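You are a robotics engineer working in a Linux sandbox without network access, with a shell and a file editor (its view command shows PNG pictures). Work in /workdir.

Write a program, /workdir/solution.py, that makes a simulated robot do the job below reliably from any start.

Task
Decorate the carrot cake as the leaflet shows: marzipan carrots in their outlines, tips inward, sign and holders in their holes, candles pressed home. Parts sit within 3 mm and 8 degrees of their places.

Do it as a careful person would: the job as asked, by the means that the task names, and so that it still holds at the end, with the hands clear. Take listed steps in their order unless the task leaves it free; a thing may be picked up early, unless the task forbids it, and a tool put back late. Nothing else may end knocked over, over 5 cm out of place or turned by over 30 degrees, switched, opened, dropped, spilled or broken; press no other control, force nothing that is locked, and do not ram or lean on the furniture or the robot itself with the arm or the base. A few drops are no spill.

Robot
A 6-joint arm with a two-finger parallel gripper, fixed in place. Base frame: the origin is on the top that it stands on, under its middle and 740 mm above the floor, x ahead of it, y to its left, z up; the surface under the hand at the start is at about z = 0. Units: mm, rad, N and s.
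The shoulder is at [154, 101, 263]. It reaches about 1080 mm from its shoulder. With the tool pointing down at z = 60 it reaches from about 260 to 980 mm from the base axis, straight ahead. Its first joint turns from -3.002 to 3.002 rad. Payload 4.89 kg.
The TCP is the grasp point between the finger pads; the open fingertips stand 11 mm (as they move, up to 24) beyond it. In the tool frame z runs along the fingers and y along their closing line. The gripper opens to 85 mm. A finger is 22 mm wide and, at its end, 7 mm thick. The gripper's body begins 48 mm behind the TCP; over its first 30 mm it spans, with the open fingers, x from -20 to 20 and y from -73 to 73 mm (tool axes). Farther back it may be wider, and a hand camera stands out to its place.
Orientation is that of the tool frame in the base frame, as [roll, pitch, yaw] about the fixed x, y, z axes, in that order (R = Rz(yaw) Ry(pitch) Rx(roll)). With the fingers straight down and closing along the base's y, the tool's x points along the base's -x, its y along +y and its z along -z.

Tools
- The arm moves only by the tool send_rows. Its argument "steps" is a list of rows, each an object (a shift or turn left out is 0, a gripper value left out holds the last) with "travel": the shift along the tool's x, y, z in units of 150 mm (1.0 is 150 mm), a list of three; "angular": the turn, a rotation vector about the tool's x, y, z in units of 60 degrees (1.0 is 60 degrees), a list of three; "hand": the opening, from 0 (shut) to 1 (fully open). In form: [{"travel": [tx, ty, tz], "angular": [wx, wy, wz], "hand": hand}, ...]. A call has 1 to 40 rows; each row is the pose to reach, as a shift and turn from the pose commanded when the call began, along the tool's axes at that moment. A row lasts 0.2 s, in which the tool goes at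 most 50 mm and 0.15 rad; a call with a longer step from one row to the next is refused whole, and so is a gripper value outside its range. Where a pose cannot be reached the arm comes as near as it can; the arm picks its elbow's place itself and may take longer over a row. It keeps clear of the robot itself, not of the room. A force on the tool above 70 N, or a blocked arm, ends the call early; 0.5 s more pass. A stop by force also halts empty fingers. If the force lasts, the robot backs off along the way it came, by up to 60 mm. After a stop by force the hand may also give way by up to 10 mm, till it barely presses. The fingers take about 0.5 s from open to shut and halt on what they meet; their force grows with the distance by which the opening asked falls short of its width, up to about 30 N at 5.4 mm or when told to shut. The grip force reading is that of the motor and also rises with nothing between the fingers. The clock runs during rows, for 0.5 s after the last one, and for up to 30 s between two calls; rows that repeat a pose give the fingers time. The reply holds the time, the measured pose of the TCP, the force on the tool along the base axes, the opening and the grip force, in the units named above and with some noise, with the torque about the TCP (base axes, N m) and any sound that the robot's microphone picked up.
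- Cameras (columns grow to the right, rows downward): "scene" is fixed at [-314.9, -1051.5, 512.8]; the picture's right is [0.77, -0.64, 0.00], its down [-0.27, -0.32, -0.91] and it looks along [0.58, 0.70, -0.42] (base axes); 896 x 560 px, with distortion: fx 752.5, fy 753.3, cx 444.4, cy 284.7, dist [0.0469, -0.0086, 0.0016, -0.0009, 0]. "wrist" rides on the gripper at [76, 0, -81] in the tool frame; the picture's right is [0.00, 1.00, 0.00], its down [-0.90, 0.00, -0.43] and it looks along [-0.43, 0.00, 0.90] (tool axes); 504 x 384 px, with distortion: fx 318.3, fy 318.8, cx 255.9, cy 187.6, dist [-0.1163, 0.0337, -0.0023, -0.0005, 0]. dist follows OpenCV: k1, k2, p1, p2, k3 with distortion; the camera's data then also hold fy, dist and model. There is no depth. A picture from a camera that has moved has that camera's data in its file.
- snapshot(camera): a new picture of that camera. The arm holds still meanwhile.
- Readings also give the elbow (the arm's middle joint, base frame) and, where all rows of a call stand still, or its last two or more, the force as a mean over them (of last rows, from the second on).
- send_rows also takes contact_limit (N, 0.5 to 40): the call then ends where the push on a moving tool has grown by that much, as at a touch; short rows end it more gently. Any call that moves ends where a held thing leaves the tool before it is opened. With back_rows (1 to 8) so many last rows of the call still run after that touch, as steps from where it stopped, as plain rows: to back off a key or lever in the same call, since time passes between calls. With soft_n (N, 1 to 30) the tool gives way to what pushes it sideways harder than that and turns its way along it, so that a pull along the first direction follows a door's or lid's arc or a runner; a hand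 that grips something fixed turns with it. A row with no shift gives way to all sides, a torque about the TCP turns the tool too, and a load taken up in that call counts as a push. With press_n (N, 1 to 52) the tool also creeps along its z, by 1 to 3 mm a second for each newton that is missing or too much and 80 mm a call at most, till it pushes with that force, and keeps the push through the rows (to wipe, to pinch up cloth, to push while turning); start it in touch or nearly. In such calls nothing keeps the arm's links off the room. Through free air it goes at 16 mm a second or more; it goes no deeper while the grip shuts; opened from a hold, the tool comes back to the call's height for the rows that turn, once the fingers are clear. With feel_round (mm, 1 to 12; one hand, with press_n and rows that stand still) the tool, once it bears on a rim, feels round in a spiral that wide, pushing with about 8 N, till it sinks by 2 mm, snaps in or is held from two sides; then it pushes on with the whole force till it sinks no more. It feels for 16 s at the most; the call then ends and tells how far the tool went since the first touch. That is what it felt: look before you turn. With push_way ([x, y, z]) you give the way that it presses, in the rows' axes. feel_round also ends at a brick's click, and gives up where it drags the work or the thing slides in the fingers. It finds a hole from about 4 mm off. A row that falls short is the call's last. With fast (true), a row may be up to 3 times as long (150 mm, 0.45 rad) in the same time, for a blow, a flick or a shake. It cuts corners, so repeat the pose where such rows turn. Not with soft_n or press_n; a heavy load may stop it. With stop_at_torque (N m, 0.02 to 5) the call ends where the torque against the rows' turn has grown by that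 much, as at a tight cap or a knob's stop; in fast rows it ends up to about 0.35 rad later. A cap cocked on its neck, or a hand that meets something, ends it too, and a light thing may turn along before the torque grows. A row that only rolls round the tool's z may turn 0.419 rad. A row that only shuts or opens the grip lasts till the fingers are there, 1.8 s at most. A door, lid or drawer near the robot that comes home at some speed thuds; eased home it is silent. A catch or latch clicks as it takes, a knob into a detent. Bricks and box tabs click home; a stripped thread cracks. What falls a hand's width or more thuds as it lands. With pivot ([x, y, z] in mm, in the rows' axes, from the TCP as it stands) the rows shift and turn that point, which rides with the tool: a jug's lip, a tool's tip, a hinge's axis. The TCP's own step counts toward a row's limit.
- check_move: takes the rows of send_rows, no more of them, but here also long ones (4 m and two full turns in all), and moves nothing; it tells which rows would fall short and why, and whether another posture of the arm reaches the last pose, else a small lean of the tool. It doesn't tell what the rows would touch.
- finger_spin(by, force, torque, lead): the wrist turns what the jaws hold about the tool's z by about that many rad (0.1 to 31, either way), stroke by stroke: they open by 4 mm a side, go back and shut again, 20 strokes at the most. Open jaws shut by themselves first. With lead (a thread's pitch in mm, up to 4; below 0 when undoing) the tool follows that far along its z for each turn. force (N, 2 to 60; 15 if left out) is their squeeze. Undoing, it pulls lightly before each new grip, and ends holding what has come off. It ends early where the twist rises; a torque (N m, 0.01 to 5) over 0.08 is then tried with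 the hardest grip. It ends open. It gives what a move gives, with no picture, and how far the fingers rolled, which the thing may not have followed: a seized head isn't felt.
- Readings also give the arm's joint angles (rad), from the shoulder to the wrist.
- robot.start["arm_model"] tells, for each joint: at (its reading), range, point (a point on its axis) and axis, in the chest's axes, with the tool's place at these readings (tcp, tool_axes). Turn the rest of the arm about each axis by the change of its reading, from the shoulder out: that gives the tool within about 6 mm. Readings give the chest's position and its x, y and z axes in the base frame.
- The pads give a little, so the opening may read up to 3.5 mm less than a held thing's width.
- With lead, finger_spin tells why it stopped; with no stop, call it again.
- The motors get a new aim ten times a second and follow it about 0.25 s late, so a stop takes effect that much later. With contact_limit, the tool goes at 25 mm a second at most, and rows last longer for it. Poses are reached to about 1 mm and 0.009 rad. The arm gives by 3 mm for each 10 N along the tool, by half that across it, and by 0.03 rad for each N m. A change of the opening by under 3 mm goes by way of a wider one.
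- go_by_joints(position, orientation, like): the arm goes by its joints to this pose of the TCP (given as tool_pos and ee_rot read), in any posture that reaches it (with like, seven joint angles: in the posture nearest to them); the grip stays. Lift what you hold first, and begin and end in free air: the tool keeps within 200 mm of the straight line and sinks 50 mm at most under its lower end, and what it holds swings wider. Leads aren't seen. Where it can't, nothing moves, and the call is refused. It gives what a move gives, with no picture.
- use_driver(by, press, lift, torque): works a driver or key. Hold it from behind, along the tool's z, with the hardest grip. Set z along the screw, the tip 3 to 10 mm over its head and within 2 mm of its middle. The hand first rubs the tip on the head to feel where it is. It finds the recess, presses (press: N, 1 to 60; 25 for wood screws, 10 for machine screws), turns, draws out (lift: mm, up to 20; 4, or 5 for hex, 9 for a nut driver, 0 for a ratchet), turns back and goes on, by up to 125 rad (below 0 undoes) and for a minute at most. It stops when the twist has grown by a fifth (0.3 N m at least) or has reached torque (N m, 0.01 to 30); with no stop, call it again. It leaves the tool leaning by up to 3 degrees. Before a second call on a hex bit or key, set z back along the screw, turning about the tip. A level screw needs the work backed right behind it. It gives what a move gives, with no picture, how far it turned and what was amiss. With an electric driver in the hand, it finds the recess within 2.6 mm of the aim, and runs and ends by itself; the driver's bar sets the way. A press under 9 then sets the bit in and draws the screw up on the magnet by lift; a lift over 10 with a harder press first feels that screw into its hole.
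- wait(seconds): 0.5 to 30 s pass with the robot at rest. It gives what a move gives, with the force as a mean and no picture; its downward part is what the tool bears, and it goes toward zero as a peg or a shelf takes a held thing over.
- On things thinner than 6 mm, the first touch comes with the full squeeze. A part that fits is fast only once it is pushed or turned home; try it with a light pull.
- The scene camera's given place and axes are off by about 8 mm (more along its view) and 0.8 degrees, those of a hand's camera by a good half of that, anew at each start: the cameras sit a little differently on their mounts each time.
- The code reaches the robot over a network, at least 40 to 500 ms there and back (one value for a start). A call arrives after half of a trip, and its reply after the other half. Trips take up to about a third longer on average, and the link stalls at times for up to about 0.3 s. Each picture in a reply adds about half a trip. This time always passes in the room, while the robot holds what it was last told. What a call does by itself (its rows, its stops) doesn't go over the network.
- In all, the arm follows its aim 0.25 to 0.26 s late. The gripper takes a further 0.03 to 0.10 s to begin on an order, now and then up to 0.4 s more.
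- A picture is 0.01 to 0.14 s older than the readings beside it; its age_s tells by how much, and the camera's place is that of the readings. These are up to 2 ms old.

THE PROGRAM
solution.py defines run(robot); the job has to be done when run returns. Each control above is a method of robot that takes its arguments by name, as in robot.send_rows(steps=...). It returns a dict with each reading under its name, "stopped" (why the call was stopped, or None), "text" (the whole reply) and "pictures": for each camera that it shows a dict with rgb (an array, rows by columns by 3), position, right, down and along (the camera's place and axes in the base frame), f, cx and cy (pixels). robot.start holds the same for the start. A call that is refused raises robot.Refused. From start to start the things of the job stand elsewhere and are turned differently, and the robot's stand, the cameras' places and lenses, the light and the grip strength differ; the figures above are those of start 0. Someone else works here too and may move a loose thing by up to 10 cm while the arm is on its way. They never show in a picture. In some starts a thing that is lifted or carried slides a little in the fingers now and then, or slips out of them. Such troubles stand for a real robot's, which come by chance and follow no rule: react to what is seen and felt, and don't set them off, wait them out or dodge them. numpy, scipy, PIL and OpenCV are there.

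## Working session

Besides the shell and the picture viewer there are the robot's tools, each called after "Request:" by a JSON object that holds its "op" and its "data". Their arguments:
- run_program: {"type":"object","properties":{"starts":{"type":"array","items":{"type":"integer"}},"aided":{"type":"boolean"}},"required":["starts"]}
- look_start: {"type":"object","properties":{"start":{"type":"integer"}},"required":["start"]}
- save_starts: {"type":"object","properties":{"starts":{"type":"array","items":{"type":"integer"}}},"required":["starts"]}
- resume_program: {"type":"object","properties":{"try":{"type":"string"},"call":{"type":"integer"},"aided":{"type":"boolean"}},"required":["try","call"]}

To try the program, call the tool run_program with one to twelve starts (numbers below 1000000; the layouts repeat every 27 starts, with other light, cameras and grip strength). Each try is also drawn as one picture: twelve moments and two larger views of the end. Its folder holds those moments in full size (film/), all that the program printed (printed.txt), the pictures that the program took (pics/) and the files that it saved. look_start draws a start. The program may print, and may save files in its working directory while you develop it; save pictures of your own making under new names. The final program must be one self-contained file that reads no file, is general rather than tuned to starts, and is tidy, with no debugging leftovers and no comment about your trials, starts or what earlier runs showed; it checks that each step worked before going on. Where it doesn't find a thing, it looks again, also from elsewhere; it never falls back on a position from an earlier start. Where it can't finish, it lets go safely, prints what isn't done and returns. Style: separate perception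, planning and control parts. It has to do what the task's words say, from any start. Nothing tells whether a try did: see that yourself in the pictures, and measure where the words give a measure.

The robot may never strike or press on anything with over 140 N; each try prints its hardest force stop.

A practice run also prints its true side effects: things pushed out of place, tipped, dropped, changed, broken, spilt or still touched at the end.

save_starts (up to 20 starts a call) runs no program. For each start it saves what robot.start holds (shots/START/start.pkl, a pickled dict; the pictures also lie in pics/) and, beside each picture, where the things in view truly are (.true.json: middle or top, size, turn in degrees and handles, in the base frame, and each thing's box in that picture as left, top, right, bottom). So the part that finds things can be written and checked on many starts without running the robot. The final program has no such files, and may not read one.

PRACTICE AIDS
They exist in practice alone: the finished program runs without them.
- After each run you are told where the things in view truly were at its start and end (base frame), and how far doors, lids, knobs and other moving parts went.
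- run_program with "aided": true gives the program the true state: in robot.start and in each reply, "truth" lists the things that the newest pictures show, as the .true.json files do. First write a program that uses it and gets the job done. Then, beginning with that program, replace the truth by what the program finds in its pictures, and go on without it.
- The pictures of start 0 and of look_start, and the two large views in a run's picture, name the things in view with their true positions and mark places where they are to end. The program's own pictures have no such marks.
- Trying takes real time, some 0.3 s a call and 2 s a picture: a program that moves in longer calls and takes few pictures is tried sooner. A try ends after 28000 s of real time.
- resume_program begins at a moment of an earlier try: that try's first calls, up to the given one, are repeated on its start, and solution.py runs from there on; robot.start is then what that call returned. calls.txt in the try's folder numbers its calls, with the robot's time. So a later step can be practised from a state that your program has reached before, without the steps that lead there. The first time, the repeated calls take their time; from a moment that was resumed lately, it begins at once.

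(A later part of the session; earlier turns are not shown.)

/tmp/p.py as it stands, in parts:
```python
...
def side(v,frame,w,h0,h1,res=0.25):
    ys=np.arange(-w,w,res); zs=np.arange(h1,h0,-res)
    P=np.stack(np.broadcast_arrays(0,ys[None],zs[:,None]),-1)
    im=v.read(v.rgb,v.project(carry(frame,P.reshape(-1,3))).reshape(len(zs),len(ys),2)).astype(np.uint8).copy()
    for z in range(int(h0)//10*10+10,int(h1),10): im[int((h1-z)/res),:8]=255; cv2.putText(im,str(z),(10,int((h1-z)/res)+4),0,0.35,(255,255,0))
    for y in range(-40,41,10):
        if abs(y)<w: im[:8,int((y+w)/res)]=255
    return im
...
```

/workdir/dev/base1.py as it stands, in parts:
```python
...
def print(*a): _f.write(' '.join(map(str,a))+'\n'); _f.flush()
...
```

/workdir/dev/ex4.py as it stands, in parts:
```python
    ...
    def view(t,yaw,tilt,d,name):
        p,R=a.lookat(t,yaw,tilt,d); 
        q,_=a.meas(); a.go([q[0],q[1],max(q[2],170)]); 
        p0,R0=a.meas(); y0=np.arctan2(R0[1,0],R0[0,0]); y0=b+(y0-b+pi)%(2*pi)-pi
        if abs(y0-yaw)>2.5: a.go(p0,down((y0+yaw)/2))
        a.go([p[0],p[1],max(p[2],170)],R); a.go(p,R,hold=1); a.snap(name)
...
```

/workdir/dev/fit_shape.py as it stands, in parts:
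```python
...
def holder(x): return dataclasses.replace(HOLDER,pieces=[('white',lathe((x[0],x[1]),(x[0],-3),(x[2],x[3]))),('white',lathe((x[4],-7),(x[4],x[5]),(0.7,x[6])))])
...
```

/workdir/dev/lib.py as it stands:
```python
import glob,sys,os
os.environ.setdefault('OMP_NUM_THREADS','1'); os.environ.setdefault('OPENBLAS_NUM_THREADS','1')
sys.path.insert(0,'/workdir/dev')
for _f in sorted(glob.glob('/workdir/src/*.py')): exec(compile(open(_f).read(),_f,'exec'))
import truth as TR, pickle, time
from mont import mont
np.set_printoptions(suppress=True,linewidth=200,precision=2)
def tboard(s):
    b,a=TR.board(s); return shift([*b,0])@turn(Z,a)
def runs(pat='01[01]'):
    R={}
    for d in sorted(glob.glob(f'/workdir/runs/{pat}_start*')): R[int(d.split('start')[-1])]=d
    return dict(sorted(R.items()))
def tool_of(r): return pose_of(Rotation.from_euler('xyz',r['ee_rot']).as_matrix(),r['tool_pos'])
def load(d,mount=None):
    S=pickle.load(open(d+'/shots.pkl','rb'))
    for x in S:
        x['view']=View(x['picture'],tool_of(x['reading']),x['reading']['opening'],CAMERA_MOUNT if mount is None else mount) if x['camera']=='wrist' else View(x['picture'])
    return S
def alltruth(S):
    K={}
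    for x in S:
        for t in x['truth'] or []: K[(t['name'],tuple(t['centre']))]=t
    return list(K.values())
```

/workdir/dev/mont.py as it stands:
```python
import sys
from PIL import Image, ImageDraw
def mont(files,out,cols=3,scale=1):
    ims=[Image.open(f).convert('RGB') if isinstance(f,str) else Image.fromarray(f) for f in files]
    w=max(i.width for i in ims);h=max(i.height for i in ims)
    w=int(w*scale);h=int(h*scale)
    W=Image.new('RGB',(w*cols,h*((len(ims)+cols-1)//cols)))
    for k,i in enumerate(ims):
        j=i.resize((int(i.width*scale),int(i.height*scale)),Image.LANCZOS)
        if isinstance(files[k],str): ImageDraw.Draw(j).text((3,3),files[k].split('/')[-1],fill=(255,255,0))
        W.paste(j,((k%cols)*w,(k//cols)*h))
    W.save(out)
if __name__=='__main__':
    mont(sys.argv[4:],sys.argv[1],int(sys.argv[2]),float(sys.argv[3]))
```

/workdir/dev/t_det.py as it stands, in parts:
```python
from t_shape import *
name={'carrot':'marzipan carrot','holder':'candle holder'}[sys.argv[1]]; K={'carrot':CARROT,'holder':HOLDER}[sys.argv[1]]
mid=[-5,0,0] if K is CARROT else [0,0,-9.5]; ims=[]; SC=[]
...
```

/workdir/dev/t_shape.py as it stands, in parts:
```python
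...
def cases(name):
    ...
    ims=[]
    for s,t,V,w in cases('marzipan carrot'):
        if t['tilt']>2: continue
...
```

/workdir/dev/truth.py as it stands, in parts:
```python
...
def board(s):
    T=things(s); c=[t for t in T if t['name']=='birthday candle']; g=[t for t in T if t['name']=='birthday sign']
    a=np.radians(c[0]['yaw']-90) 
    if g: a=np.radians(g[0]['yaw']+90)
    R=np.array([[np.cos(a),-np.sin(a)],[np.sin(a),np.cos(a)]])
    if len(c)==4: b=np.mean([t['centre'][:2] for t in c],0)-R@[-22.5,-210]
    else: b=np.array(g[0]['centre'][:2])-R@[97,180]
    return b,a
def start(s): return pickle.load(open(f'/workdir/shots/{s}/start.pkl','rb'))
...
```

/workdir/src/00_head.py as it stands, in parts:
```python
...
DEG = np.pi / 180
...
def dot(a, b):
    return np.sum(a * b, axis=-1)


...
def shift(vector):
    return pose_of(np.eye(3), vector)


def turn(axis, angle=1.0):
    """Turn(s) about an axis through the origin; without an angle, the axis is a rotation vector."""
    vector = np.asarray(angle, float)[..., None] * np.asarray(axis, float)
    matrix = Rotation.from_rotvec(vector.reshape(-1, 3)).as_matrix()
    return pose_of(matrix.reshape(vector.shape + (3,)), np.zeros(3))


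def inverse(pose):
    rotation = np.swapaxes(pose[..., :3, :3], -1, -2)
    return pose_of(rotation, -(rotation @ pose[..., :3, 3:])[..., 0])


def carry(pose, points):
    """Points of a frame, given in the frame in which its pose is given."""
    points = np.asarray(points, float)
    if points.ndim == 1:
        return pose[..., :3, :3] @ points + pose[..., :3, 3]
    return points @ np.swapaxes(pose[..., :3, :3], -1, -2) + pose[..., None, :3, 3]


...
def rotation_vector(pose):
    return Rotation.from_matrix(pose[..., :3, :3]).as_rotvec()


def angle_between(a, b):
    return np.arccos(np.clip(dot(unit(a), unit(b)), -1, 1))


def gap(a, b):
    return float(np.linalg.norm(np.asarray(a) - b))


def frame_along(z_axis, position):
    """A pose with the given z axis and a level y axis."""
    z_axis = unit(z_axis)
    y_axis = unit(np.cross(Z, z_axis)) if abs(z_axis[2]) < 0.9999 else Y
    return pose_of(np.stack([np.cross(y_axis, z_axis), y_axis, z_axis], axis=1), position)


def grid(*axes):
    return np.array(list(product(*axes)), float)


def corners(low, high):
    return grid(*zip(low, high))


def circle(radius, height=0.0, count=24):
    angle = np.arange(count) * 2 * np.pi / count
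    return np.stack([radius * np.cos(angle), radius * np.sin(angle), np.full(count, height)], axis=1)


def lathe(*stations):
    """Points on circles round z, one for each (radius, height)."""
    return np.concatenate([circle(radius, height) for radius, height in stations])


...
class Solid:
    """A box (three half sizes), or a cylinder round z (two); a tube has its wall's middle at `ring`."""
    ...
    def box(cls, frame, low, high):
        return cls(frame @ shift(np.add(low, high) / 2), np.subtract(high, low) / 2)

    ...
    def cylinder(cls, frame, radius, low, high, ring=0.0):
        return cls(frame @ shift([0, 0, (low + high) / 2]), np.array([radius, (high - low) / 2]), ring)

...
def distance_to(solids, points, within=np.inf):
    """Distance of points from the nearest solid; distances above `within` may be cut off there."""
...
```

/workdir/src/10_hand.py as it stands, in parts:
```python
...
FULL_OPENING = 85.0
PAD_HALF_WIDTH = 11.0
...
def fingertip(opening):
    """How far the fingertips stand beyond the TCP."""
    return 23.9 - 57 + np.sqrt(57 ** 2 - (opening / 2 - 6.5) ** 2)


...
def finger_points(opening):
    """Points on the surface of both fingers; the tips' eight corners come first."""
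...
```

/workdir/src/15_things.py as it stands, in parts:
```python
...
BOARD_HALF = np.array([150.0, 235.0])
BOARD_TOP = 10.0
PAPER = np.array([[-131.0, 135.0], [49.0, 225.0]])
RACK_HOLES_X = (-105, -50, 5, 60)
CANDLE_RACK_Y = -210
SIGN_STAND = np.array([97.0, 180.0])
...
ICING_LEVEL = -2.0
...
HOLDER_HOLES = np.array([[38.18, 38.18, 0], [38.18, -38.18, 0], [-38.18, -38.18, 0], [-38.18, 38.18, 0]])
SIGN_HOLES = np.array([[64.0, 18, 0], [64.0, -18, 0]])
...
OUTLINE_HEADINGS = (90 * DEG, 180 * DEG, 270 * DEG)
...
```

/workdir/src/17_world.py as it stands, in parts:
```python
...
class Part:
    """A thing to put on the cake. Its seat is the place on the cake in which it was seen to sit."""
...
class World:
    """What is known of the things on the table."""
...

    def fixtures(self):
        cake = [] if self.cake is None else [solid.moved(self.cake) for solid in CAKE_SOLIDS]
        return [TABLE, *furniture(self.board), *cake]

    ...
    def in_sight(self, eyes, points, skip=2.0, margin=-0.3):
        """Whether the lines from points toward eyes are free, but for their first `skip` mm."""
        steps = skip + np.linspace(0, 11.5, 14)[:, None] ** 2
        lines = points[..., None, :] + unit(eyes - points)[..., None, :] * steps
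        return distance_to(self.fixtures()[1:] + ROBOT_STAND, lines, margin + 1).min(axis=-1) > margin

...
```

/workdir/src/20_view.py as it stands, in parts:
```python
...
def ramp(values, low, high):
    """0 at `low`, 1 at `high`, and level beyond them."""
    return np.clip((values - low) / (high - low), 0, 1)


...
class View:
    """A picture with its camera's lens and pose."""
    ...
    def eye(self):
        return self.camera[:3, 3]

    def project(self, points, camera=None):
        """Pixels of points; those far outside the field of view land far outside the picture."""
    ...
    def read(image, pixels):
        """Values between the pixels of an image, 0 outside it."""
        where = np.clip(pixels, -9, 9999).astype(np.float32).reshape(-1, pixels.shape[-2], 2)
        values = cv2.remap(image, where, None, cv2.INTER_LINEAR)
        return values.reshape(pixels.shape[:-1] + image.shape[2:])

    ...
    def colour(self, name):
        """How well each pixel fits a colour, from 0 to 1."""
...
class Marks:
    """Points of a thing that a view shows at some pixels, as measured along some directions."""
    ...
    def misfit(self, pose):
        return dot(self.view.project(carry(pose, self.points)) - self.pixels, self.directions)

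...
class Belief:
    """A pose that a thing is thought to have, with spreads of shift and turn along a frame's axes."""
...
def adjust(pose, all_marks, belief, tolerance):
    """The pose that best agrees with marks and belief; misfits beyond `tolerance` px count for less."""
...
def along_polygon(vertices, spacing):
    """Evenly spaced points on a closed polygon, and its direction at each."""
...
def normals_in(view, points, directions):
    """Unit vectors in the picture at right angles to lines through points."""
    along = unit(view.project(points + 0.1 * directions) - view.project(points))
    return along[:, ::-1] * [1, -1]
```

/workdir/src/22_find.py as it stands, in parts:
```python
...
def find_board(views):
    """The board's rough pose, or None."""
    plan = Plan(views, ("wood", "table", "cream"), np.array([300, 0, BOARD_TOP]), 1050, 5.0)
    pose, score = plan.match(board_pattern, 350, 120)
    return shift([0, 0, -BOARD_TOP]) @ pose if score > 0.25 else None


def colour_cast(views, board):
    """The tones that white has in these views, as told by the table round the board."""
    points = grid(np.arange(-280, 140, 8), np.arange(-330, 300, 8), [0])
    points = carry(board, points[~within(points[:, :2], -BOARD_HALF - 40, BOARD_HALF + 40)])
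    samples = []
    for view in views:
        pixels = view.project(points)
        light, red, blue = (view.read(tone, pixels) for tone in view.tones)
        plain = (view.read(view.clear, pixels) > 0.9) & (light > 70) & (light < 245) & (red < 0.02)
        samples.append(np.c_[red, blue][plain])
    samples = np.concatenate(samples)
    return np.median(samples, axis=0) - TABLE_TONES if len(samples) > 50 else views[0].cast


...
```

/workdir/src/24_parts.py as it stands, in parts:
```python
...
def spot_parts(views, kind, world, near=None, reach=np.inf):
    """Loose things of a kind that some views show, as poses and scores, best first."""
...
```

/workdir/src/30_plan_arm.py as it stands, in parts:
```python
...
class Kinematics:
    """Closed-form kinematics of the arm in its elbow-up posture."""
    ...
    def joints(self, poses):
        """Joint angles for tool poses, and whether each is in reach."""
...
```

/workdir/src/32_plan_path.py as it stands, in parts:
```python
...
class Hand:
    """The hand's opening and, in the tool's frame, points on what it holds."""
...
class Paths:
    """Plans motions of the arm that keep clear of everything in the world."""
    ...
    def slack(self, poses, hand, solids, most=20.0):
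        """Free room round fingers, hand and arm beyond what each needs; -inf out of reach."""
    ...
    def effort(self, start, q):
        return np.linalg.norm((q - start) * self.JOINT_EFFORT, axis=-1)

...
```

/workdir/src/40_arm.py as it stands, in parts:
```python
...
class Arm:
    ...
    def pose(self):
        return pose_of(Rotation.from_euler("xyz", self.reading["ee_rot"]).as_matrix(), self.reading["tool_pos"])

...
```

View /workdir/pics/a.png

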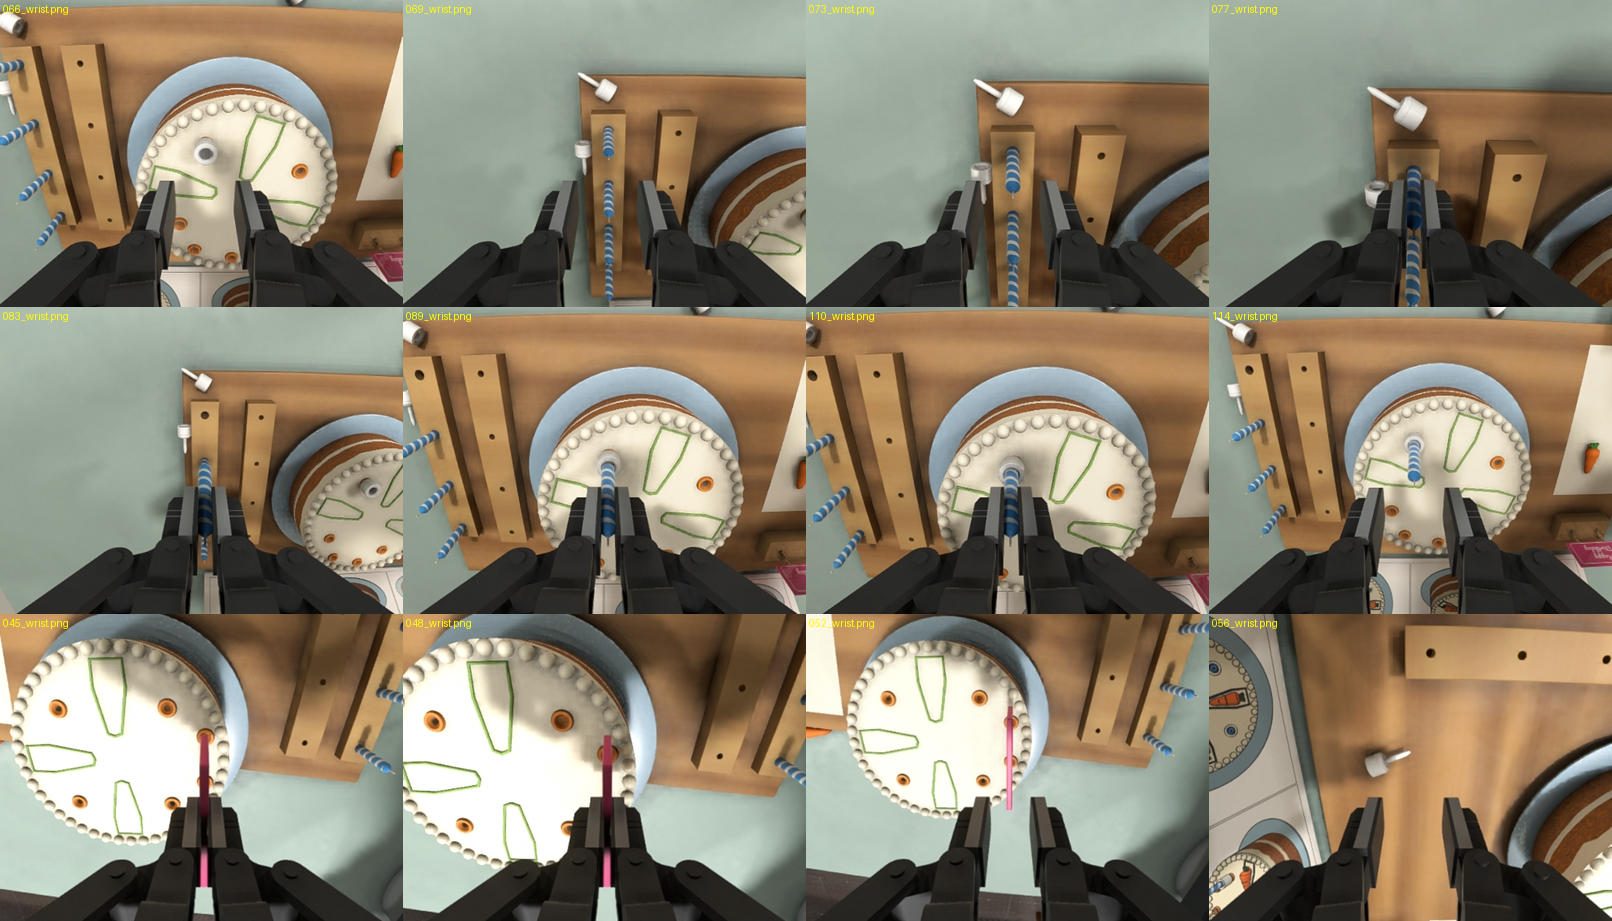

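```bash
cd /workdir && python3 - <<'E'
import re
p='src/22_find.py'; s=open(p).read()
s=s.replace('''def colour_cast(views, board):''','''def border_marks(view, world, reach):
    """Where the wood ends at the board's edge and at the paper, sought up to `reach` mm to either side."""
    marks, steps = [], np.linspace(-reach - 2, reach + 2, 41)
    for (low, high), sense, step_down in (((-BOARD_HALF, BOARD_HALF), 1, BOARD_TOP), (PAPER, -1, 0)):
        points, directions = along_polygon(corners([*low, BOARD_TOP], [*high, BOARD_TOP])[[0, 4, 6, 2]], 10)
        outward = sense * np.cross(directions, Z)
        points[:, 2] -= step_down * (dot(carry(inverse(world.board), view.eye) - points, outward) > 0)
        pixels = view.project(carry(world.board, points[:, None] + outward[:, None] * steps[:, None]))
        wood = view.read(view.colour("wood"), pixels)
        fall = np.minimum(wood[:, :-8], wood[:, 2:-6]) - np.maximum(wood[:, 6:-2], wood[:, 8:])
        fall = np.maximum(fall - 0.5, 0) * (view.read(view.clear, pixels).min(axis=1, keepdims=True) > 0.5)
        fall *= np.abs(np.arange(fall.shape[1]) - fall.argmax(axis=1)[:, None]) < 4
        found = points + outward * (fall @ steps[4:-4] / np.maximum(fall.sum(axis=1), 1e-6))[:, None]
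        placed = carry(world.board, points)
        seen = (fall.sum(axis=1) > 0) & world.in_sight(view.eye, placed + Z)
        normals = normals_in(view, placed, directions @ world.board[:3, :3].T)
        marks.append(Marks(view, points[seen], view.project(carry(world.board, found))[seen], normals[seen]))
    return [some for some in marks if len(some.points)]


def fit_board(views, world):
    """The board's pose near the believed one, and the count of marks that bear it out."""
    belief, trial = Belief(world.board, [15, 15, 0.01, 1e-5, 1e-5, 0.03]), World(world.board, world.cake)
    for reach in (60, 40, 25, 12, 6, 4):
        marks = [some for view in views for some in border_marks(view, trial, reach)]
        trial.board = adjust(trial.board, marks, belief, reach / 5)
    return trial.board, sum(np.sum(np.abs(some.misfit(trial.board)) < 3) for some in marks)


def colour_cast(views, board):''')
open(p,'w').write(s)
E
cat > dev/t_board.py <<'E'
from lib import *
C=pickle.load(open('dev/cal.pkl','rb'))
def err(B,s):
    E=inverse(tboard(s))@B; return np.r_[E[:2,3],np.degrees(rotation_vector(E)[2])].round(1)
print([ (s,e.tolist()) for s in range(27) for e in [err(find_board([View(TR.start(s)['pictures']['scene'])]),s)] if np.abs(e).max()>25 or abs(e[2])>3])
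for s,d in runs().items():
    S=load(d); B=find_board([View(TR.start(s)['pictures']['scene'])]); w=World(B); e0=err(B,s)
    t=time.time(); S[0]['view'].cast=colour_cast([S[0]['view']],B); w.board,n=fit_board([S[0]['view']],w); e1=err(w.board,s)
    S=load(d,C[s][0]); V=[x['view'] for x in S[:1]+S[5:9]]; cast=colour_cast(V,w.board); w.cake=C[s][1]
    for v in V: v.cast=cast
    w.board,n2=fit_board(V,w)
    print(s,e0,e1,n,err(w.board,s),n2,cast,'%.1f'%(time.time()-t))
E
./py dev/t_board.py
```

```text
[(2, [-7.0, -30.0, 0.0]), (3, [-28.9, -24.7, -0.0]), (9, [-35.0, -35.3, -1.0]), (15, [0.3, -32.3, -0.0]), (18, [-7.0, -30.0, 0.0]), (19, [-2.0, -40.0, 0.0]), (20, [-47.0, -30.0, 0.0]), (23, [-27.0, -5.0, 0.0])]
0 [ 3. 10. -3.] [ 7.8 -6.2 -0.1] 107 [0.5 0.3 0.1] 402 [ 0.01 -0.07] 0.7
1 [-12.   5.   0.] [ 1.2 -8.7  0.1] 80 [ 0.1  0.3 -0.3] 316 [ 0.02 -0.06] 0.8
2 [ -7. -30.   0.] [ 3.6 -1.6  0.2] 113 [0.8 0.1 0.3] 274 [ 0.01 -0.04] 0.5
3 [-28.9 -24.7  -0. ] [-3.4  8.2  0. ] 105 [-0.5  0.3 -0.1] 300 [ 0.02 -0.05] 0.6
5 [-22.   0.   0.] [ 3.2 -0.4 -0.1] 146 [-0.3 -0.1 -0.2] 416 [ 0.06 -0.1 ] 0.7
6 [ -2. -10.  -3.] [ 2.3 -2.   0.8] 118 [0.6 0.  0.5] 331 [ 0.04 -0.06] 0.7
8 [ 3.  0. -0.] [ 0.2  1.  -0.1] 103 [ 0.1 -1.4 -1. ] 272 [ 0.01 -0.04] 0.5
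9 [-35.  -35.3  -1. ] [-3.6 -2.5 -0.5] 86 [-0.3 -0.  -0.1] 262 [ 0.01 -0.02] 0.9
10 [-12. -20.   0.] [ 2.5 -3.4 -0.1] 120 [0.3 0.1 0.1] 264 [ 0.06 -0.08] 0.6
11 [ -9.8 -21.2  -0. ] [ 3.8  2.  -0.3] 91 [ 1.3  0.1 -0.1] 296 [ 0.04 -0.04] 0.5
12 [13. 10. -0.] [-1.8 -8.1 -0.9] 58 [ 1.  -0.4  0.2] 226 [-0.02  0.01] 0.5
13 [ 6.5  7.8 -0. ] [-2.5  2.8 -1.2] 107 [ 0.3 -0.7 -0.1] 391 [ 0.04 -0.06] 0.8
14 [-7. -5.  0.] [-3.   1.8 -0.2] 127 [ 0.6 -0.3 -0.1] 346 [-0.01 -0.04] 0.5
18 [ -7. -30.   0.] [-2.8 -4.1  0.1] 74 [ 0.4  0.4 -0.3] 251 [-0.03 -0.02] 0.5
19 [ -2. -40.   0.] [-2.2 -0.8 -0.1] 158 [ 0.5 -1.4 -0.2] 360 [ 0.07 -0.1 ] 0.5
20 [-47. -30.   0.] [ 0.5  4.1 -0.3] 76 [-0.4  0.2 -0.1] 305 [ 0.01 -0.05] 0.8
```

```bash
cd /workdir && cat > src/16_kinds.py <<'E'


# ======================================================================================
# Shapes: the decorations, each in a frame whose z is up when it sits on the cake
# ======================================================================================


@dataclass(eq=False)
class Grip:
    """A way to pinch a thing: along a frame's y axis, touching it on a stretch of that frame's z axis."""

    frame: np.ndarray
    length: float
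    width: float
    spins: dict             # the turns about that stretch (degrees) that will do, with their costs


@dataclass(eq=False)
class Kind:
    """A sort of decoration."""

    name: str
    colour: str             # the colour by which it is spotted
    pieces: list            # its convex pieces, as (colour, points on the surface)
    solids: list            # what the hand keeps clear of
    middles: list           # where its origin may be, seen from the middle of its patch of colour
    rests: list             # turns in which it can lie on a level surface
    leans: list             # turns in which it may lie against something
    grips: list             # ways to pinch it, best first
    seats: list             # its places in the cake's frame
    depth: float            # how far it goes into its seat
    drops: dict             # heights above its seat at which it may be let go, with their costs
    falls: list             # turns, with their costs, from which it falls into a handy rest
    round: bool = False     # whether it is alike all round its z axis

    @cached_property
    def points(self):
        return np.concatenate([points for _, points in self.pieces])

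    @cached_property
    def skin(self):
        """Points all over it, thinly spread."""
        pieces = [points[::len(points) // 12 + 1] for _, points in self.pieces]
        return np.concatenate([np.concatenate([points, (points + points[::-1]) / 2]) for points in pieces])

    def height(self, rotation):
        """How high its origin is above a surface on which it lies so turned."""
        return -(self.points @ rotation[..., 2, :3, None])[..., 0].min(axis=-1)


def carrot_section(x, radius):
    """A slice of the carrot, which is flattened underneath."""
    y, z, _ = circle(radius).T
    return np.c_[np.full(len(y), x), y, np.maximum(0.93 * z + 0.8 * radius, 0) - 6.5]


def carrot_leaf(side):
    root, end = np.array([8.5, 1.2 * side, -0.3]), np.array([15.5, 4.35 * side, 0.4])
    return carry(frame_along(end - root, root), lathe((1.6, 0), (1.6, gap(root, end))))


ANY_SPIN = dict.fromkeys(range(0, 360, 15), 0.0)
FLAT_SPIN = {0: 0.0, 180: 0.0}

CARROT_MIDDLE = -5.0
CARROT = Kind(
    "carrot", "orange",
    pieces=[("orange", np.concatenate([carrot_section(*station) for station in
                                       ((-26.7, 1.5), (-24.6, 2.8), (4.2, 8.15), (8.2, 5.8), (9.3, 3))])),
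            *(("green", carrot_leaf(side)) for side in (-1, 0, 1))],
    solids=[Solid.box(np.eye(4), [-10, -8, -6.5], [17, 8, 6.5]), Solid.box(np.eye(4), [-27, -5, -6.5], [-10, 5, 2])],
    middles=[[0, 0, 0], [4, 0, 0]],
    rests=[np.eye(4), turn(X, np.pi) @ turn(Y, 16 * DEG)],
    leans=[turn(X, angle * DEG) for angle in (-115, -60, 60, 115)],
    grips=[Grip(shift([2, 0, 0]) @ turn(Y, 90 * DEG), 10, 16,
                {spin + half: abs(spin) / 30 for spin in (-45, -30, -15, 0, 15, 30, 45) for half in (0, 180)}),
           Grip(shift([2, 0, 0]) @ turn(Y, 90 * DEG), 10, 13.5, {90: 0.0, 270: 0.0})],
    seats=[turn(Z, heading) @ shift([44 - CARROT_MIDDLE, 0, ICING_LEVEL + 6.5]) for heading in OUTLINE_HEADINGS],
    depth=0, drops={0: 0.0, 1.5: 1.0},
    falls=[(turn(X, angle * DEG), abs(angle) / 20) for angle in (-35, -20, 0, 20, 35)]
    + [(turn(Y, angle * DEG), abs(angle) / 15) for angle in (-70, -60, -45, -25, 25, 45, 60, 70)])

HOLDER_TIP = -26.0
HOLDER = Kind(
    "holder", "white",
    pieces=[("white", lathe((8, 7), (8, -3.4), (6.6, -6))), ("white", lathe((2, -6), (2, -21.4), (0.7, HOLDER_TIP)))],
    solids=[Solid.cylinder(np.eye(4), 8, -6, 7), Solid.cylinder(np.eye(4), 2, HOLDER_TIP, -6)],
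    middles=[[0, 0, 0]],
    rests=[turn(Y, 90 * DEG), turn(Y, np.pi), np.eye(4)],
    leans=[turn(Y, 65 * DEG), turn(Y, 115 * DEG)],
    grips=[Grip(shift([0, 0, 1.5]), 11, 16, ANY_SPIN), Grip(shift([0, 0, -17]), 9, 4, ANY_SPIN),
           *(Grip(shift([0, 0, -9.5]) @ turn(Z, angle * DEG) @ turn(X, 90 * DEG), 4, 33, FLAT_SPIN) for angle in (0,))],
    seats=[shift(hole + 7.2 * Z) for hole in HOLDER_HOLES],
    depth=20, drops={0: 0.0, 3: 0.2, 6: 0.6},
    falls=[(turn(Y, angle * DEG), abs(angle - 90) / 30) for angle in (60, 75, 90, 105)], round=True)

SIGN_FOOT = -58.0
SIGN = Kind(
    "sign", "pink",
    pieces=[("pink", corners([-2, -35, -18], [2, 35, 18]))],
    solids=[Solid.box(np.eye(4), [-2, -35, -18], [2, 35, 18]), Solid.box(np.eye(4), [-2, -20, SIGN_FOOT], [2, 20, -18])],
    middles=grid([0], [-26, -13, 0, 13, 26], [-10, 0, 10]),
    rests=[turn(Y, 90 * DEG), turn(Y, -90 * DEG)],
    leans=[],
    grips=[Grip(shift([0, 0, 5]) @ turn(Z, 90 * DEG), 22, 4, FLAT_SPIN), Grip(np.eye(4), 16, 70, FLAT_SPIN)],
    seats=[shift(SIGN_HOLES.mean(axis=0) + 33.2 * Z)],
    depth=26, drops={0: 0.0, 5: 0.5},
    falls=[(turn(Y, angle * DEG), 0.0) for angle in (-90, 90)])

CANDLE_FOOT = -31.0
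CANDLE_IN_HOLDER = shift([0, 0, -2 - CANDLE_FOOT])
CANDLE = Kind(
    "candle", "blue",
    pieces=[("stripes", lathe((4, CANDLE_FOOT), (4, 27), (1.8, 31)))],
    solids=[Solid.cylinder(np.eye(4), 4, CANDLE_FOOT, 31), Solid.cylinder(np.eye(4), 0.6, 31, 37)],
    middles=grid([0], [0], np.arange(-28, 29, 7)),
    rests=[turn(Y, 90 * DEG), np.eye(4)],
    leans=[turn(Y, 75 * DEG), turn(Y, 105 * DEG)],
    grips=[Grip(shift([0, 0, height]), length, 8, ANY_SPIN) for height, length in ((14, 22), (0, 10), (-20, 10))],
    seats=[seat @ CANDLE_IN_HOLDER for seat in HOLDER.seats],
    depth=9, drops={0: 0.0},
    falls=[(turn(Y, angle * DEG), abs(angle - 90) / 15) for angle in (75, 90, 105)], round=True)

LEAFLET_ORDER = (CARROT, HOLDER, SIGN, CANDLE)
E
cat > src/34_plan_grasp.py <<'E'


@lru_cache(maxsize=None)
def grasps_of(grip):
    """Tool poses in a thing's frame for a grip, their costs, and a number that equally turned ones share."""
    spins, pitches = np.array(list(grip.spins)) * DEG, np.arange(24) * 15 * DEG
    turns = (turn(Z, spins)[:, None] @ turn(Y, pitches)).reshape(-1, 4, 4)
    pads = grid([-7, -3.5, 0, 3.5, 7], [0], fingertip(grip.width) - np.array([-1, 1, 2.5, 4, 6, 9, 13, 17]))
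    poses = (turns[:, None] @ shift(-pads)).reshape(-1, 4, 4)
    x, _, z = np.moveaxis(carry(inverse(poses), np.linspace(-0.5, 0.5, 9)[:, None] * grip.length * Z), -1, 0)
    inside = np.minimum(PAD_HALF_WIDTH - np.abs(x), fingertip(grip.width) - z)
    hold = np.mean(ramp(inside, -0.5, 2.5) + 0.25 * ramp(inside, 2.5, 7), axis=1) / 1.25
    costs = 4 * (1 - hold) + 0.03 * np.abs(x.mean(axis=1))
    costs += np.repeat(list(grip.spins.values()), len(pitches) * len(pads))
    firm = hold > 0.25
    return grip.frame @ poses[firm], costs[firm], np.flatnonzero(firm) // len(pads)


def tilt_cost(tools):
    return 0.8 * angle_between(tools[..., :3, 2], -Z) ** 2


def tightness(room):
    return 0.5 * np.maximum(3 - room, 0) + 0.03 * np.maximum(10 - room, 0)


def backed(tool, distances):
    return tool[..., None, :, :] @ shift(-np.array(distances, float)[:, None] * Z)


def cheapest(costs, groups):
    """The index of the cheapest in each group, cheapest first."""
    order = np.argsort(costs)
    return order[np.sort(np.unique(groups[order], return_index=True)[1])]


@dataclass
class Goals:
    """Poses in which a thing may be let go, with their costs, seats (-1 for none) and drop heights."""

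    poses: np.ndarray
    costs: np.ndarray
    seats: np.ndarray
    drops: np.ndarray


@dataclass
class Pick:
    """How to take a thing: the tool's pose in its frame, the width pinched and the opening before."""

    grasp: np.ndarray
    width: float
    opening: float


@dataclass
class Put:
    """Where to let a thing go: its pose, and the seat (-1 for none) that is `drop` mm below that."""

    pose: np.ndarray
    seat: int
    drop: float


class Grasps:
    """Chooses how to pinch a thing so that it can be both taken and put where it is to go."""

    ROOM = 1.0
    STAND_OFF = 70.0
    LET_GO = 8.0

    def __init__(self, paths):
        self.paths, self.world, self.kinematics = paths, paths.world, paths.kinematics

    def way_out(self, part):
        """The shift that frees a thing: along its axis out of a hole, else straight up."""
        sunk = distance_to(self.world.solids(part), carry(part.pose, part.kind.points), 1).min() < -3
        return (part.kind.depth + 12) * part.pose[:3, 2] if sunk or part.seat is not None else 14 * Z

    def way_in(self, kind, poses, seats):
        """The shifts from the poses of letting go up to where the thing hovers before."""
        return np.where(np.asarray(seats)[..., None] < 0, 40 * Z, (kind.depth + 25) * poses[..., :3, 2])

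    def seats(self, kind):
        """The free places on the cake."""
        taken = {part.seat for part in self.world.parts if part.kind is kind}
        spins = np.arange(0, 360, 15 if kind.round else 360) * DEG
        options = list(product(set(range(len(kind.seats))) - taken, kind.drops, spins))
        poses = [self.world.seat(kind, seat) @ shift(drop * Z) @ turn(Z, spin) for seat, drop, spin in options]
        seats, drops, _ = np.array(options).T
        return Goals(np.array(poses), np.array([kind.drops[drop] for drop in drops]), seats.astype(int), drops)

    @staticmethod
    def benches(kind, spots):
        """Poses over free spots from which a thing falls so that it can be taken better."""
        spins = turn(Z, np.arange(0, 360, 90 if kind.round else 360) * DEG)
        options = list(product(spots, np.arange(8) * 45 * DEG, kind.falls, spins, (0.5, 4, 9)))
        poses = [shift(spot + (kind.height(fall) + drop) * Z) @ turn(Z, yaw) @ fall @ spin
                 for spot, yaw, (fall, _), spin, drop in options]
        costs, drops = np.array([(cost + drop / 5, drop) for _, _, (_, cost), _, drop in options]).T
        return Goals(np.array(poses), costs, np.full(len(poses), -1), drops)

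    def _picks(self, part, grip):
        """The grasps by which the hand can come in and leave, with their costs, groups and openings."""
        grasps, costs, groups = grasps_of(grip)
        tools, solids = part.pose @ grasps, self.world.solids(part)
        keep = (tools[:, 2, 2] < -0.15) & (np.abs(tools[:, 2, 1]) < 0.65) & self.kinematics.joints(tools)[1]
        shut = finger_points(round(grip.width))
        keep[keep] = distance_to(solids, carry(tools[keep], shut[:8]), 2).min(axis=-1) > self.ROOM
        widest = np.ptp(part.kind.points @ grasps[keep, :3, 1].T, axis=0)
        own = distance_to(part.kind.solids, carry(grasps[keep], shut), 1).min(axis=-1)
        keep[keep] = (widest < grip.width + 3) | (own > 0)
        grasps, groups, tools = grasps[keep], groups[keep], tools[keep]
        costs = costs[keep] + tilt_cost(tools) + 2 * np.abs(tools[:, 2, 1])
        openings = np.minimum(grip.width + np.array([16, 9, 5]), FULL_OPENING)
        rooms = np.array([distance_to(solids, carry(backed(tools, [0, 12]), finger_points(round(opening))), 10)
                          .min(axis=(1, 2)) for opening in openings])
        extra = np.where(rooms > self.ROOM, tightness(rooms) + [[0], [0.4], [1.2]], np.inf)
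        openings, costs = openings[extra.argmin(axis=0)], costs + extra.min(axis=0)
        lifted = shift(self.way_out(part)) @ tools
        course = np.concatenate([backed(tools, [0, 35, self.STAND_OFF]), backed(lifted, [0, 25, 50])], axis=1)
        for opening in set(openings):
            some = (openings == opening) & np.isfinite(costs)
            room = self.paths.slack(course[some], Hand(opening), solids, 10).min(axis=1)
            costs[some] += np.where(room > self.ROOM, 0.3 * tightness(room), np.inf)
        loads = carry(course[:, 3:] @ inverse(grasps)[:, None], part.kind.skin)
        keep = np.isfinite(costs) & (distance_to(solids, loads, 1).min(axis=(1, 2)) > -0.5)
        return grasps[keep], costs[keep], groups[keep], openings[keep]

    def _puts(self, kind, width, grasps, costs, groups, goals, start, without=None):
        """Pairs of a grasp's number and a put for which the hand has room, about the best first."""
        solids = self.world.solids(without)
        downward = goals.poses[:, 2, :3] @ grasps[:, :3, 2].T < -0.1
        level = np.abs(goals.poses[:, 2, :3] @ grasps[:, :3, 1].T) < 0.85
        goal, grasp = np.nonzero(downward & level)
        tools = goals.poses[goal] @ grasps[grasp]
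        q, reached = self.kinematics.joints(tools)
        tips = np.concatenate([finger_points(round(width + extra))[:8] for extra in (0, self.LET_GO)])
        room = distance_to(solids, carry(tools, tips), 10).min(axis=-1)
        totals = costs[grasp] + goals.costs[goal] + tilt_cost(tools) + tightness(room)
        totals += 0.15 * self.paths.effort(self.kinematics.joints(start)[0][grasp], q) + 0.02 * q[:, 5] ** 2
        usable = np.flatnonzero(reached & (room > self.ROOM))
        order = usable[cheapest(totals[usable], (groups[grasp] * len(goals.poses) + goal)[usable])][:3000]
        for first in range(0, len(order), 150):
            batch = order[first:first + 150]
            way_in = self.way_in(kind, goals.poses[goal[batch]], goals.seats[goal[batch]])
            entry = shift(way_in[:, None] * np.array([[0], [0.5], [1]])) @ tools[batch, None]
            leaving = backed(tools[batch], [0, 20, 45, self.STAND_OFF])
            room = np.minimum(self.paths.slack(entry, Hand(width), solids, 10).min(axis=1),
                              self.paths.slack(leaving, Hand(width + self.LET_GO), solids, 10).min(axis=1))
            for index in batch[room > self.ROOM][np.argsort((totals[batch] + tightness(room))[room > self.ROOM])]:
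                yield grasp[index], Put(goals.poses[goal[index]], goals.seats[goal[index]], goals.drops[goal[index]])

    def picks(self, part, grip, goals):
        """Ways to take a thing by a grip after which it can be brought to one of the goals."""
        grasps, costs, groups, openings = self._picks(part, grip)
        offered = set()
        for index, _ in self._puts(part.kind, grip.width, grasps, costs, groups, goals, part.pose @ grasps, part):
            if groups[index] not in offered:
                offered.add(groups[index])
                yield Pick(grasps[index], grip.width, openings[index])

    def puts(self, held, width, goals, tool):
        """Ways to bring the thing in the hand to one of the goals."""
        none = np.zeros(1, int)
        for _, put in self._puts(held.kind, width, inverse(held.pose)[None], none, none, goals, tool[None]):
            yield put
E
python3 - <<'E'
p='/workdir/src/17_world.py'; s=open(p).read()
s=s.replace('''    def fixtures(self):''','''    def seat(self, kind, number):
        """The pose of a place on the cake; that of a candle goes by its holder."""
        for part in self.parts:
            if kind is CANDLE and part.kind is HOLDER and part.seat == number:
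                return part.pose @ CANDLE_IN_HOLDER
        return self.cake @ kind.seats[number]

    def fixtures(self):''')
open(p,'w').write(s)
E
cat > dev/t_plan.py <<'E'
from t_shape import *
import os
if not os.path.exists('dev/worlds.pkl'):
    W={}
    for name,K,mid in (('marzipan carrot',CARROT,[-5,0,0]),('candle holder',HOLDER,[0,0,-9.5])):
        for s,t,V,w in cases(name):
            F=spot_parts(V,K,w,np.array(t['centre']),45)
            W.setdefault(s,[]).append((K.name,min(F,key=lambda f:gap(carry(f[0],mid),t['centre']))[0]))
    pickle.dump(W,open('dev/worlds.pkl','wb'))
W=pickle.load(open('dev/worlds.pkl','rb')); KK={k.name:k for k in LEAFLET_ORDER}
for s in (map(int,sys.argv[1:]) if sys.argv[1:] else W):
    w=World(tboard(s),C[s][1]); w.parts=[Part(KK[n],frame_along(p[:3,2],p[:3,3]) if KK[n].round else p) for n,p in W[s]]
    w.parts+=[Part(SIGN,w.board@shift([*SIGN_STAND,68]))]+[Part(CANDLE,w.board@shift([x,CANDLE_RACK_Y,41])) for x in RACK_HOLES_X]
    G=Grasps(Paths(Kinematics(TR.start(s)),w)); out=[]
    for part in list(w.parts):
        t=time.time(); K=part.kind; res='NONE'
        for gname,goals in (('seat',lambda:G.seats(K)),('bench',lambda:G.benches(K,[carry(w.board,[-100,-60,10]),carry(w.board,[-200,0,0])]))):
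            goals=goals()
            for gi,grip in enumerate(K.grips):
                pk=next(G.picks(part,grip,goals),None)
                if pk: break
            if pk: break
        if pk:
            T=part.pose@pk.grasp; put=next(G.puts(Part(K,inverse(pk.grasp)),pk.width,goals,T),None) if not w.parts.remove(part) else None
            T2=put.pose@pk.grasp; c=carry(inverse(pk.grasp),grip.frame[:3,3]); f=lambda T:'%d%s'%(np.degrees(angle_between(T[:3,2],-Z)),'^' if T[2,0]>0.1 else 'v' if T[2,0]<-0.1 else '')
            res=f"{gname}{gi} {f(T)}>{f(T2)} pad({c[0]:.0f},{fingertip(pk.width)-c[2]:.0f}) o{pk.opening-pk.width:.0f} d{put.drop:.0f}"
        else: w.parts.remove(part)
        seat=put.seat if pk and put.seat>=0 else G.seats(K).seats[0]
        w.parts.append(Part(K,w.seat(K,seat),seat))
        out.append(f"{K.name[:3]}{np.degrees(angle_between(part.pose[:3,2],Z)):.0f}: {res} {time.time()-t:.0f}s")
    print(s,' | '.join(out),flush=True)
E
./py dev/t_plan.py 0 8
```

```text
0 car0: seat0 0>0 pad(-4,2) o16 d0 1s | car0: seat0 0>0 pad(0,2) o16 d0 0s | car0: seat0 0>0 pad(0,2) o16 d0 0s | hol90: seat0 30v>60^ pad(3,1) o16 d6 1s | hol180: bench0 45v>29^ pad(7,1) o16 d4 17s | hol90: seat0 15^>75v pad(4,2) o16 d6 1s | hol90: bench0 0>14^ pad(-4,4) o9 d0 3s | sig0: seat0 0>0 pad(0,17) o16 d0 2s | can0: seat0 0>0 pad(0,17) o16 d0 35s | can0: seat0 0>0 pad(0,17) o16 d0 34s | can0: seat0 0>0 pad(0,17) o16 d0 28s | can0: seat0 0>0 pad(0,17) o16 d0 23s
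8 car0: seat0 0>0 pad(0,2) o16 d0 0s | car107: NONE 0s | car164: NONE 0s | hol102: seat0 26^>74v pad(-0,4) o16 d6 1s | hol96: seat0 20v>75^ pad(-3,6) o16 d3 4s | hol179: NONE 42s | hol90: seat0 15v>74^ pad(-4,2) o16 d3 1s | sig0: seat0 0>0 pad(0,17) o16 d0 1s | can0: seat0 0>0 pad(0,17) o16 d0 25s | can0: seat0 0>0 pad(0,17) o16 d0 28s | can0: seat0 0>0 pad(0,17) o16 d0 24s | can0: seat0 0>0 pad(0,17) o16 d0 20s
```

```bash
cd /workdir && python3 - <<'E'
p='/workdir/src/34_plan_grasp.py'; s=open(p).read()
a=s.index('    def _puts('); b=s.index('    def picks(')
s=s[:a]+'''    def _roomy(self, tools, way_in, width, solids):
        """The least room that the hand has as it comes down to some poses, lets go and backs off."""
        entry = shift(way_in[:, None] * np.array([[0], [0.5], [1]])) @ tools[:, None]
        leaving = backed(tools, [0, 20, 45, self.STAND_OFF])
        return np.minimum(self.paths.slack(entry, Hand(width), solids, 10).min(axis=1),
                          self.paths.slack(leaving, Hand(width + self.LET_GO), solids, 10).min(axis=1))

    def _puts(self, kind, width, grasps, costs, groups, goals, starts, without=None):
        """Pairs of a grasp's number and a put for which the hand has room, about the best first."""
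        solids, start_joints = self.world.solids(without), self.kinematics.joints(starts)[0]
        tips = np.concatenate([finger_points(round(width + extra))[:8] for extra in (0, self.LET_GO)])
        x_up, y_up, z_up = (goals.poses[:, 2, :3] @ grasps[:, :3, axis].T for axis in range(3))
        bounds = costs + goals.costs[:, None] + tilt_cost(z_up) + 1.5 * np.maximum(-x_up, 0)
        pairs = np.flatnonzero((z_up < -0.1) & (np.abs(y_up) < 0.85))
        pairs, tried = pairs[np.argsort(bounds.flat[pairs])], np.zeros(0, int)
        for first in range(0, min(len(pairs), 400000), 8000):
            goal, grasp = np.unravel_index(pairs[first:first + 8000], bounds.shape)
            tools, alike = goals.poses[goal] @ grasps[grasp], groups[grasp] * len(goals.poses) + goal
            q, reached = self.kinematics.joints(tools)
            room = distance_to(solids, carry(tools, tips), 10).min(axis=-1)
            totals = bounds[goal, grasp] + tightness(room) + 0.15 * self.paths.effort(start_joints[grasp], q)
            usable = np.flatnonzero(reached & (room > self.ROOM) & ~np.isin(alike, tried))
            usable = usable[cheapest(totals[usable], alike[usable])]
            for batch in filter(len, np.array_split(usable, len(usable) // 150 + 1)):
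                tried = np.r_[tried, alike[batch]]
                way_in = self.way_in(kind, goals.poses[goal[batch]], goals.seats[goal[batch]])
                room = self._roomy(tools[batch], way_in, width, solids)
                for index in batch[np.argsort(totals[batch] + tightness(room))][:np.sum(room > self.ROOM)]:
                    yield grasp[index], goals.put(goal[index])
                if len(tried) > 5000:
                    return

'''+s[b:]
s=s.replace('''def tilt_cost(tools):
    return 0.8 * angle_between(tools[..., :3, 2], -Z) ** 2


def tightness(room):
    return 0.5 * np.maximum(3 - room, 0) + 0.03 * np.maximum(10 - room, 0)
''','''def tilt_cost(z_up):
    """What it costs to lean the tool, by the upward share of its z axis."""
    return 0.8 * np.arccos(np.clip(-z_up, -1, 1)) ** 2


def tightness(room):
    """What it costs to have so little room round the hand."""
    return np.where(room > LEAST_ROOM, 0.6 * np.maximum(2.2 - room, 0) + 0.02 * np.maximum(10 - room, 0), np.inf)
''')
s=s.replace('''

@lru_cache(maxsize=None)
def grasps_of''','''

LEAST_ROOM = 1.0


@lru_cache(maxsize=None)
def grasps_of''')
s=s.replace("    ROOM = 1.0\n","").replace("self.ROOM","LEAST_ROOM")
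s=s.replace("tilt_cost(tools) + 2 *","tilt_cost(tools[:, 2, 2]) + 2 *")
s=s.replace("extra = np.where(rooms > LEAST_ROOM, tightness(rooms) + [[0], [0.4], [1.2]], np.inf)","extra = tightness(rooms) + [[0], [0.4], [1.2]]")
s=s.replace("costs[some] += np.where(room > LEAST_ROOM, 0.3 * tightness(room), np.inf)","costs[some] += 0.3 * tightness(room)")
a=s.index('@dataclass\nclass Goals'); b=s.index('@dataclass\nclass Pick'); c=s.index('class Grasps:')
goals=s[a:b].rstrip('\n')+'''

    def put(self, index):
        return Put(self.poses[index], self.seats[index], self.drops[index])


'''
s=s[:a]+s[b:c]+goals+s[c:]
open(p,'w').write(s)
E
./py dev/t_plan.py 0 1 2 3 5 6 8 9 > /tmp/p1.txt & ./py dev/t_plan.py 10 11 12 13 14 18 19 20 > /tmp/p2.txt; wait; cat /tmp/p1.txt /tmp/p2.txt | sed 's/ | can0: seat0 0>0 pad(0,17) o16 d0//g; s/car0: seat0 0>0 pad(0,4) o16 d0/C/g; s/sig0: seat0 0>0 pad(0,17) o16 d0/S/g'
```

```text
Still running in the background as job /tmp/bash_jobs.1000/97263983c593 (pid 2724).
```

```bash
cd /workdir; cat /tmp/p1.txt /tmp/p2.txt | sed 's/ | can0: seat0 0>0 pad(0,17) o16 d0//g; s/car0: seat0 0>0 pad(0,4) o16 d0/C/g; s/sig0: seat0 0>0 pad(0,17) o16 d0/S/g'; top -bn1 | head -12
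```

```text
0 car0: seat0 0>0 pad(-4,4) o16 d0 1s | C 0s | C 0s | hol90: seat0 30v>60^ pad(3,1) o16 d6 1s | hol180: bench0 45v>29^ pad(7,1) o16 d4 19s | hol90: seat0 15^>75v pad(-0,4) o16 d6 1s | hol90: bench0 0>14^ pad(-4,4) o16 d0 3s | S 2s 32s 36s 38s 33s
1 car19: seat0 4>14^ pad(-4,2) o16 d0 1s | C 1s | car0: seat0 0>0 pad(4,4) o16 d0 0s | hol90: seat0 15v>75^ pad(0,4) o16 d6 1s | hol180: bench0 15v>60^ pad(-4,-1) o16 d0 21s | hol180: bench0 15v>60^ pad(-4,-1) o16 d0 22s | hol90: bench0 15>14 pad(-4,1) o16 d0 2s | S 2s 35s 35s 36s 30s
2 car2: seat0 13^>14^ pad(-4,2) o16 d0 0s | car0: seat0 14^>15^ pad(-4,2) o16 d0 0s | C 0s | hol0: seat0 0>0 pad(-0,9) o16 d3 27s | hol180: bench0 14v>60^ pad(-4,-1) o16 d0 9s | hol90: bench0 0>0 pad(0,4) o9 d0 2s | hol95: seat0 19^>75v pad(-0,2) o16 d6 1s | S 1s 31s 28s 25s 24s
10 car0: seat0 0>6^ pad(0,4) o16 d0 0s | car0: seat0 0>6 pad(0,4) o16 d0 0s | car0: seat0 14>8 pad(0,1) o5 d2 0s | hol0: seat0 0>6 pad(-0,9) o16 d3 35s | hol90: seat0 15v>78^ pad(0,4) o16 d6 1s | hol90: seat0 30v>57^ pad(3,2) o16 d6 1s | hol90: seat0 30v>59^ pad(3,2) o16 d6 1s | sig0: seat0 30^>29^ pad(0,17) o16 d0 1s | can0: seat0 0>6 pad(0,17) o16 d0 37s | can0: seat0 14^>8^ pad(0,17) o16 d0 33s | can0: seat0 14^>8^ pad(0,17) o16 d0 32s | can0: seat0 14^>10^ pad(0,17) o16 d0 29s
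11 car0: seat0 0>0 pad(-7,4) o9 d0 0s | car0: seat0 15^>14^ pad(0,2) o16 d2 1s | car0: seat0 15v>15v pad(4,2) o16 d0 1s | hol90: seat0 30v>59^ pad(3,2) o16 d6 1s | hol94: bench1 3>0 pad(-4,4) o16 d0 3s | hol90: seat0 15v>74^ pad(0,4) o16 d6 1s | hol0: seat0 0>0 pad(0,9) o16 d3 33s | S 1s 36s 38s 39s 31s
12 car0: seat0 0>6 pad(0,4) o16 d0 0s | car0: seat0 0>6 pad(0,4) o16 d0 0s | car0: seat0 0>6^ pad(0,4) o16 d0 0s | hol0: seat0 14^>10^ pad(0,9) o16 d3 14s | hol90: seat0 14v>71^ pad(0,4) o16 d6 1s | hol90: seat0 30v>54^ pad(3,2) o16 d6 1s | hol90: seat0 15v>79^ pad(0,4) o16 d6 0s | sig0: seat0 0>6 pad(0,17) o16 d0 1s | can0: seat0 0>6 pad(0,17) o16 d0 19s | can0: seat0 0>6 pad(0,17) o16 d0 23s | can0: seat0 0>6^ pad(0,17) o16 d0 24s | can0: seat0 0>6 pad(0,17) o16 d0 22s
top - 19:04:17 up  1:29,  0 users,  load average: 2.15, 1.93, 1.33
Tasks: 77 total, 3 running, 74 sleep, 0 d-sleep, 0 stopped, 0 zombie
%Cpu(s): 67.4 us, 32.6 sy,  0.0 ni,  0.0 id,  0.0 wa,  0.0 hi,  0.0 si,  0.0 st 
MiB Mem :   3987.3 total,   2675.4 free,   1273.6 used,    257.5 buff/cache     
MiB Swap:      0.0 total,      0.0 free,      0.0 used.   2713.7 avail Mem 

  PID USER      PR  NI    VIRT    RES    SHR S  %CPU  %MEM     TIME+ COMMAND
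 2727 agent     20   0  867560 490936  54212 R 100.0  12.0   9:32.58 python3.13
 2728 agent     20   0  845944 515804  54252 R 100.0  12.6   9:33.39 python3.13
    1 root      10 -10   67304  13168  10052 S   0.0   0.3   0:24.62 process_a+
    2 root      20   0       0      0      0 S   0.0   0.0   0:00.00 kthreadd
    3 root      20   0       0      0      0 S   0.0   0.0   0:00.00 pool_work+
```

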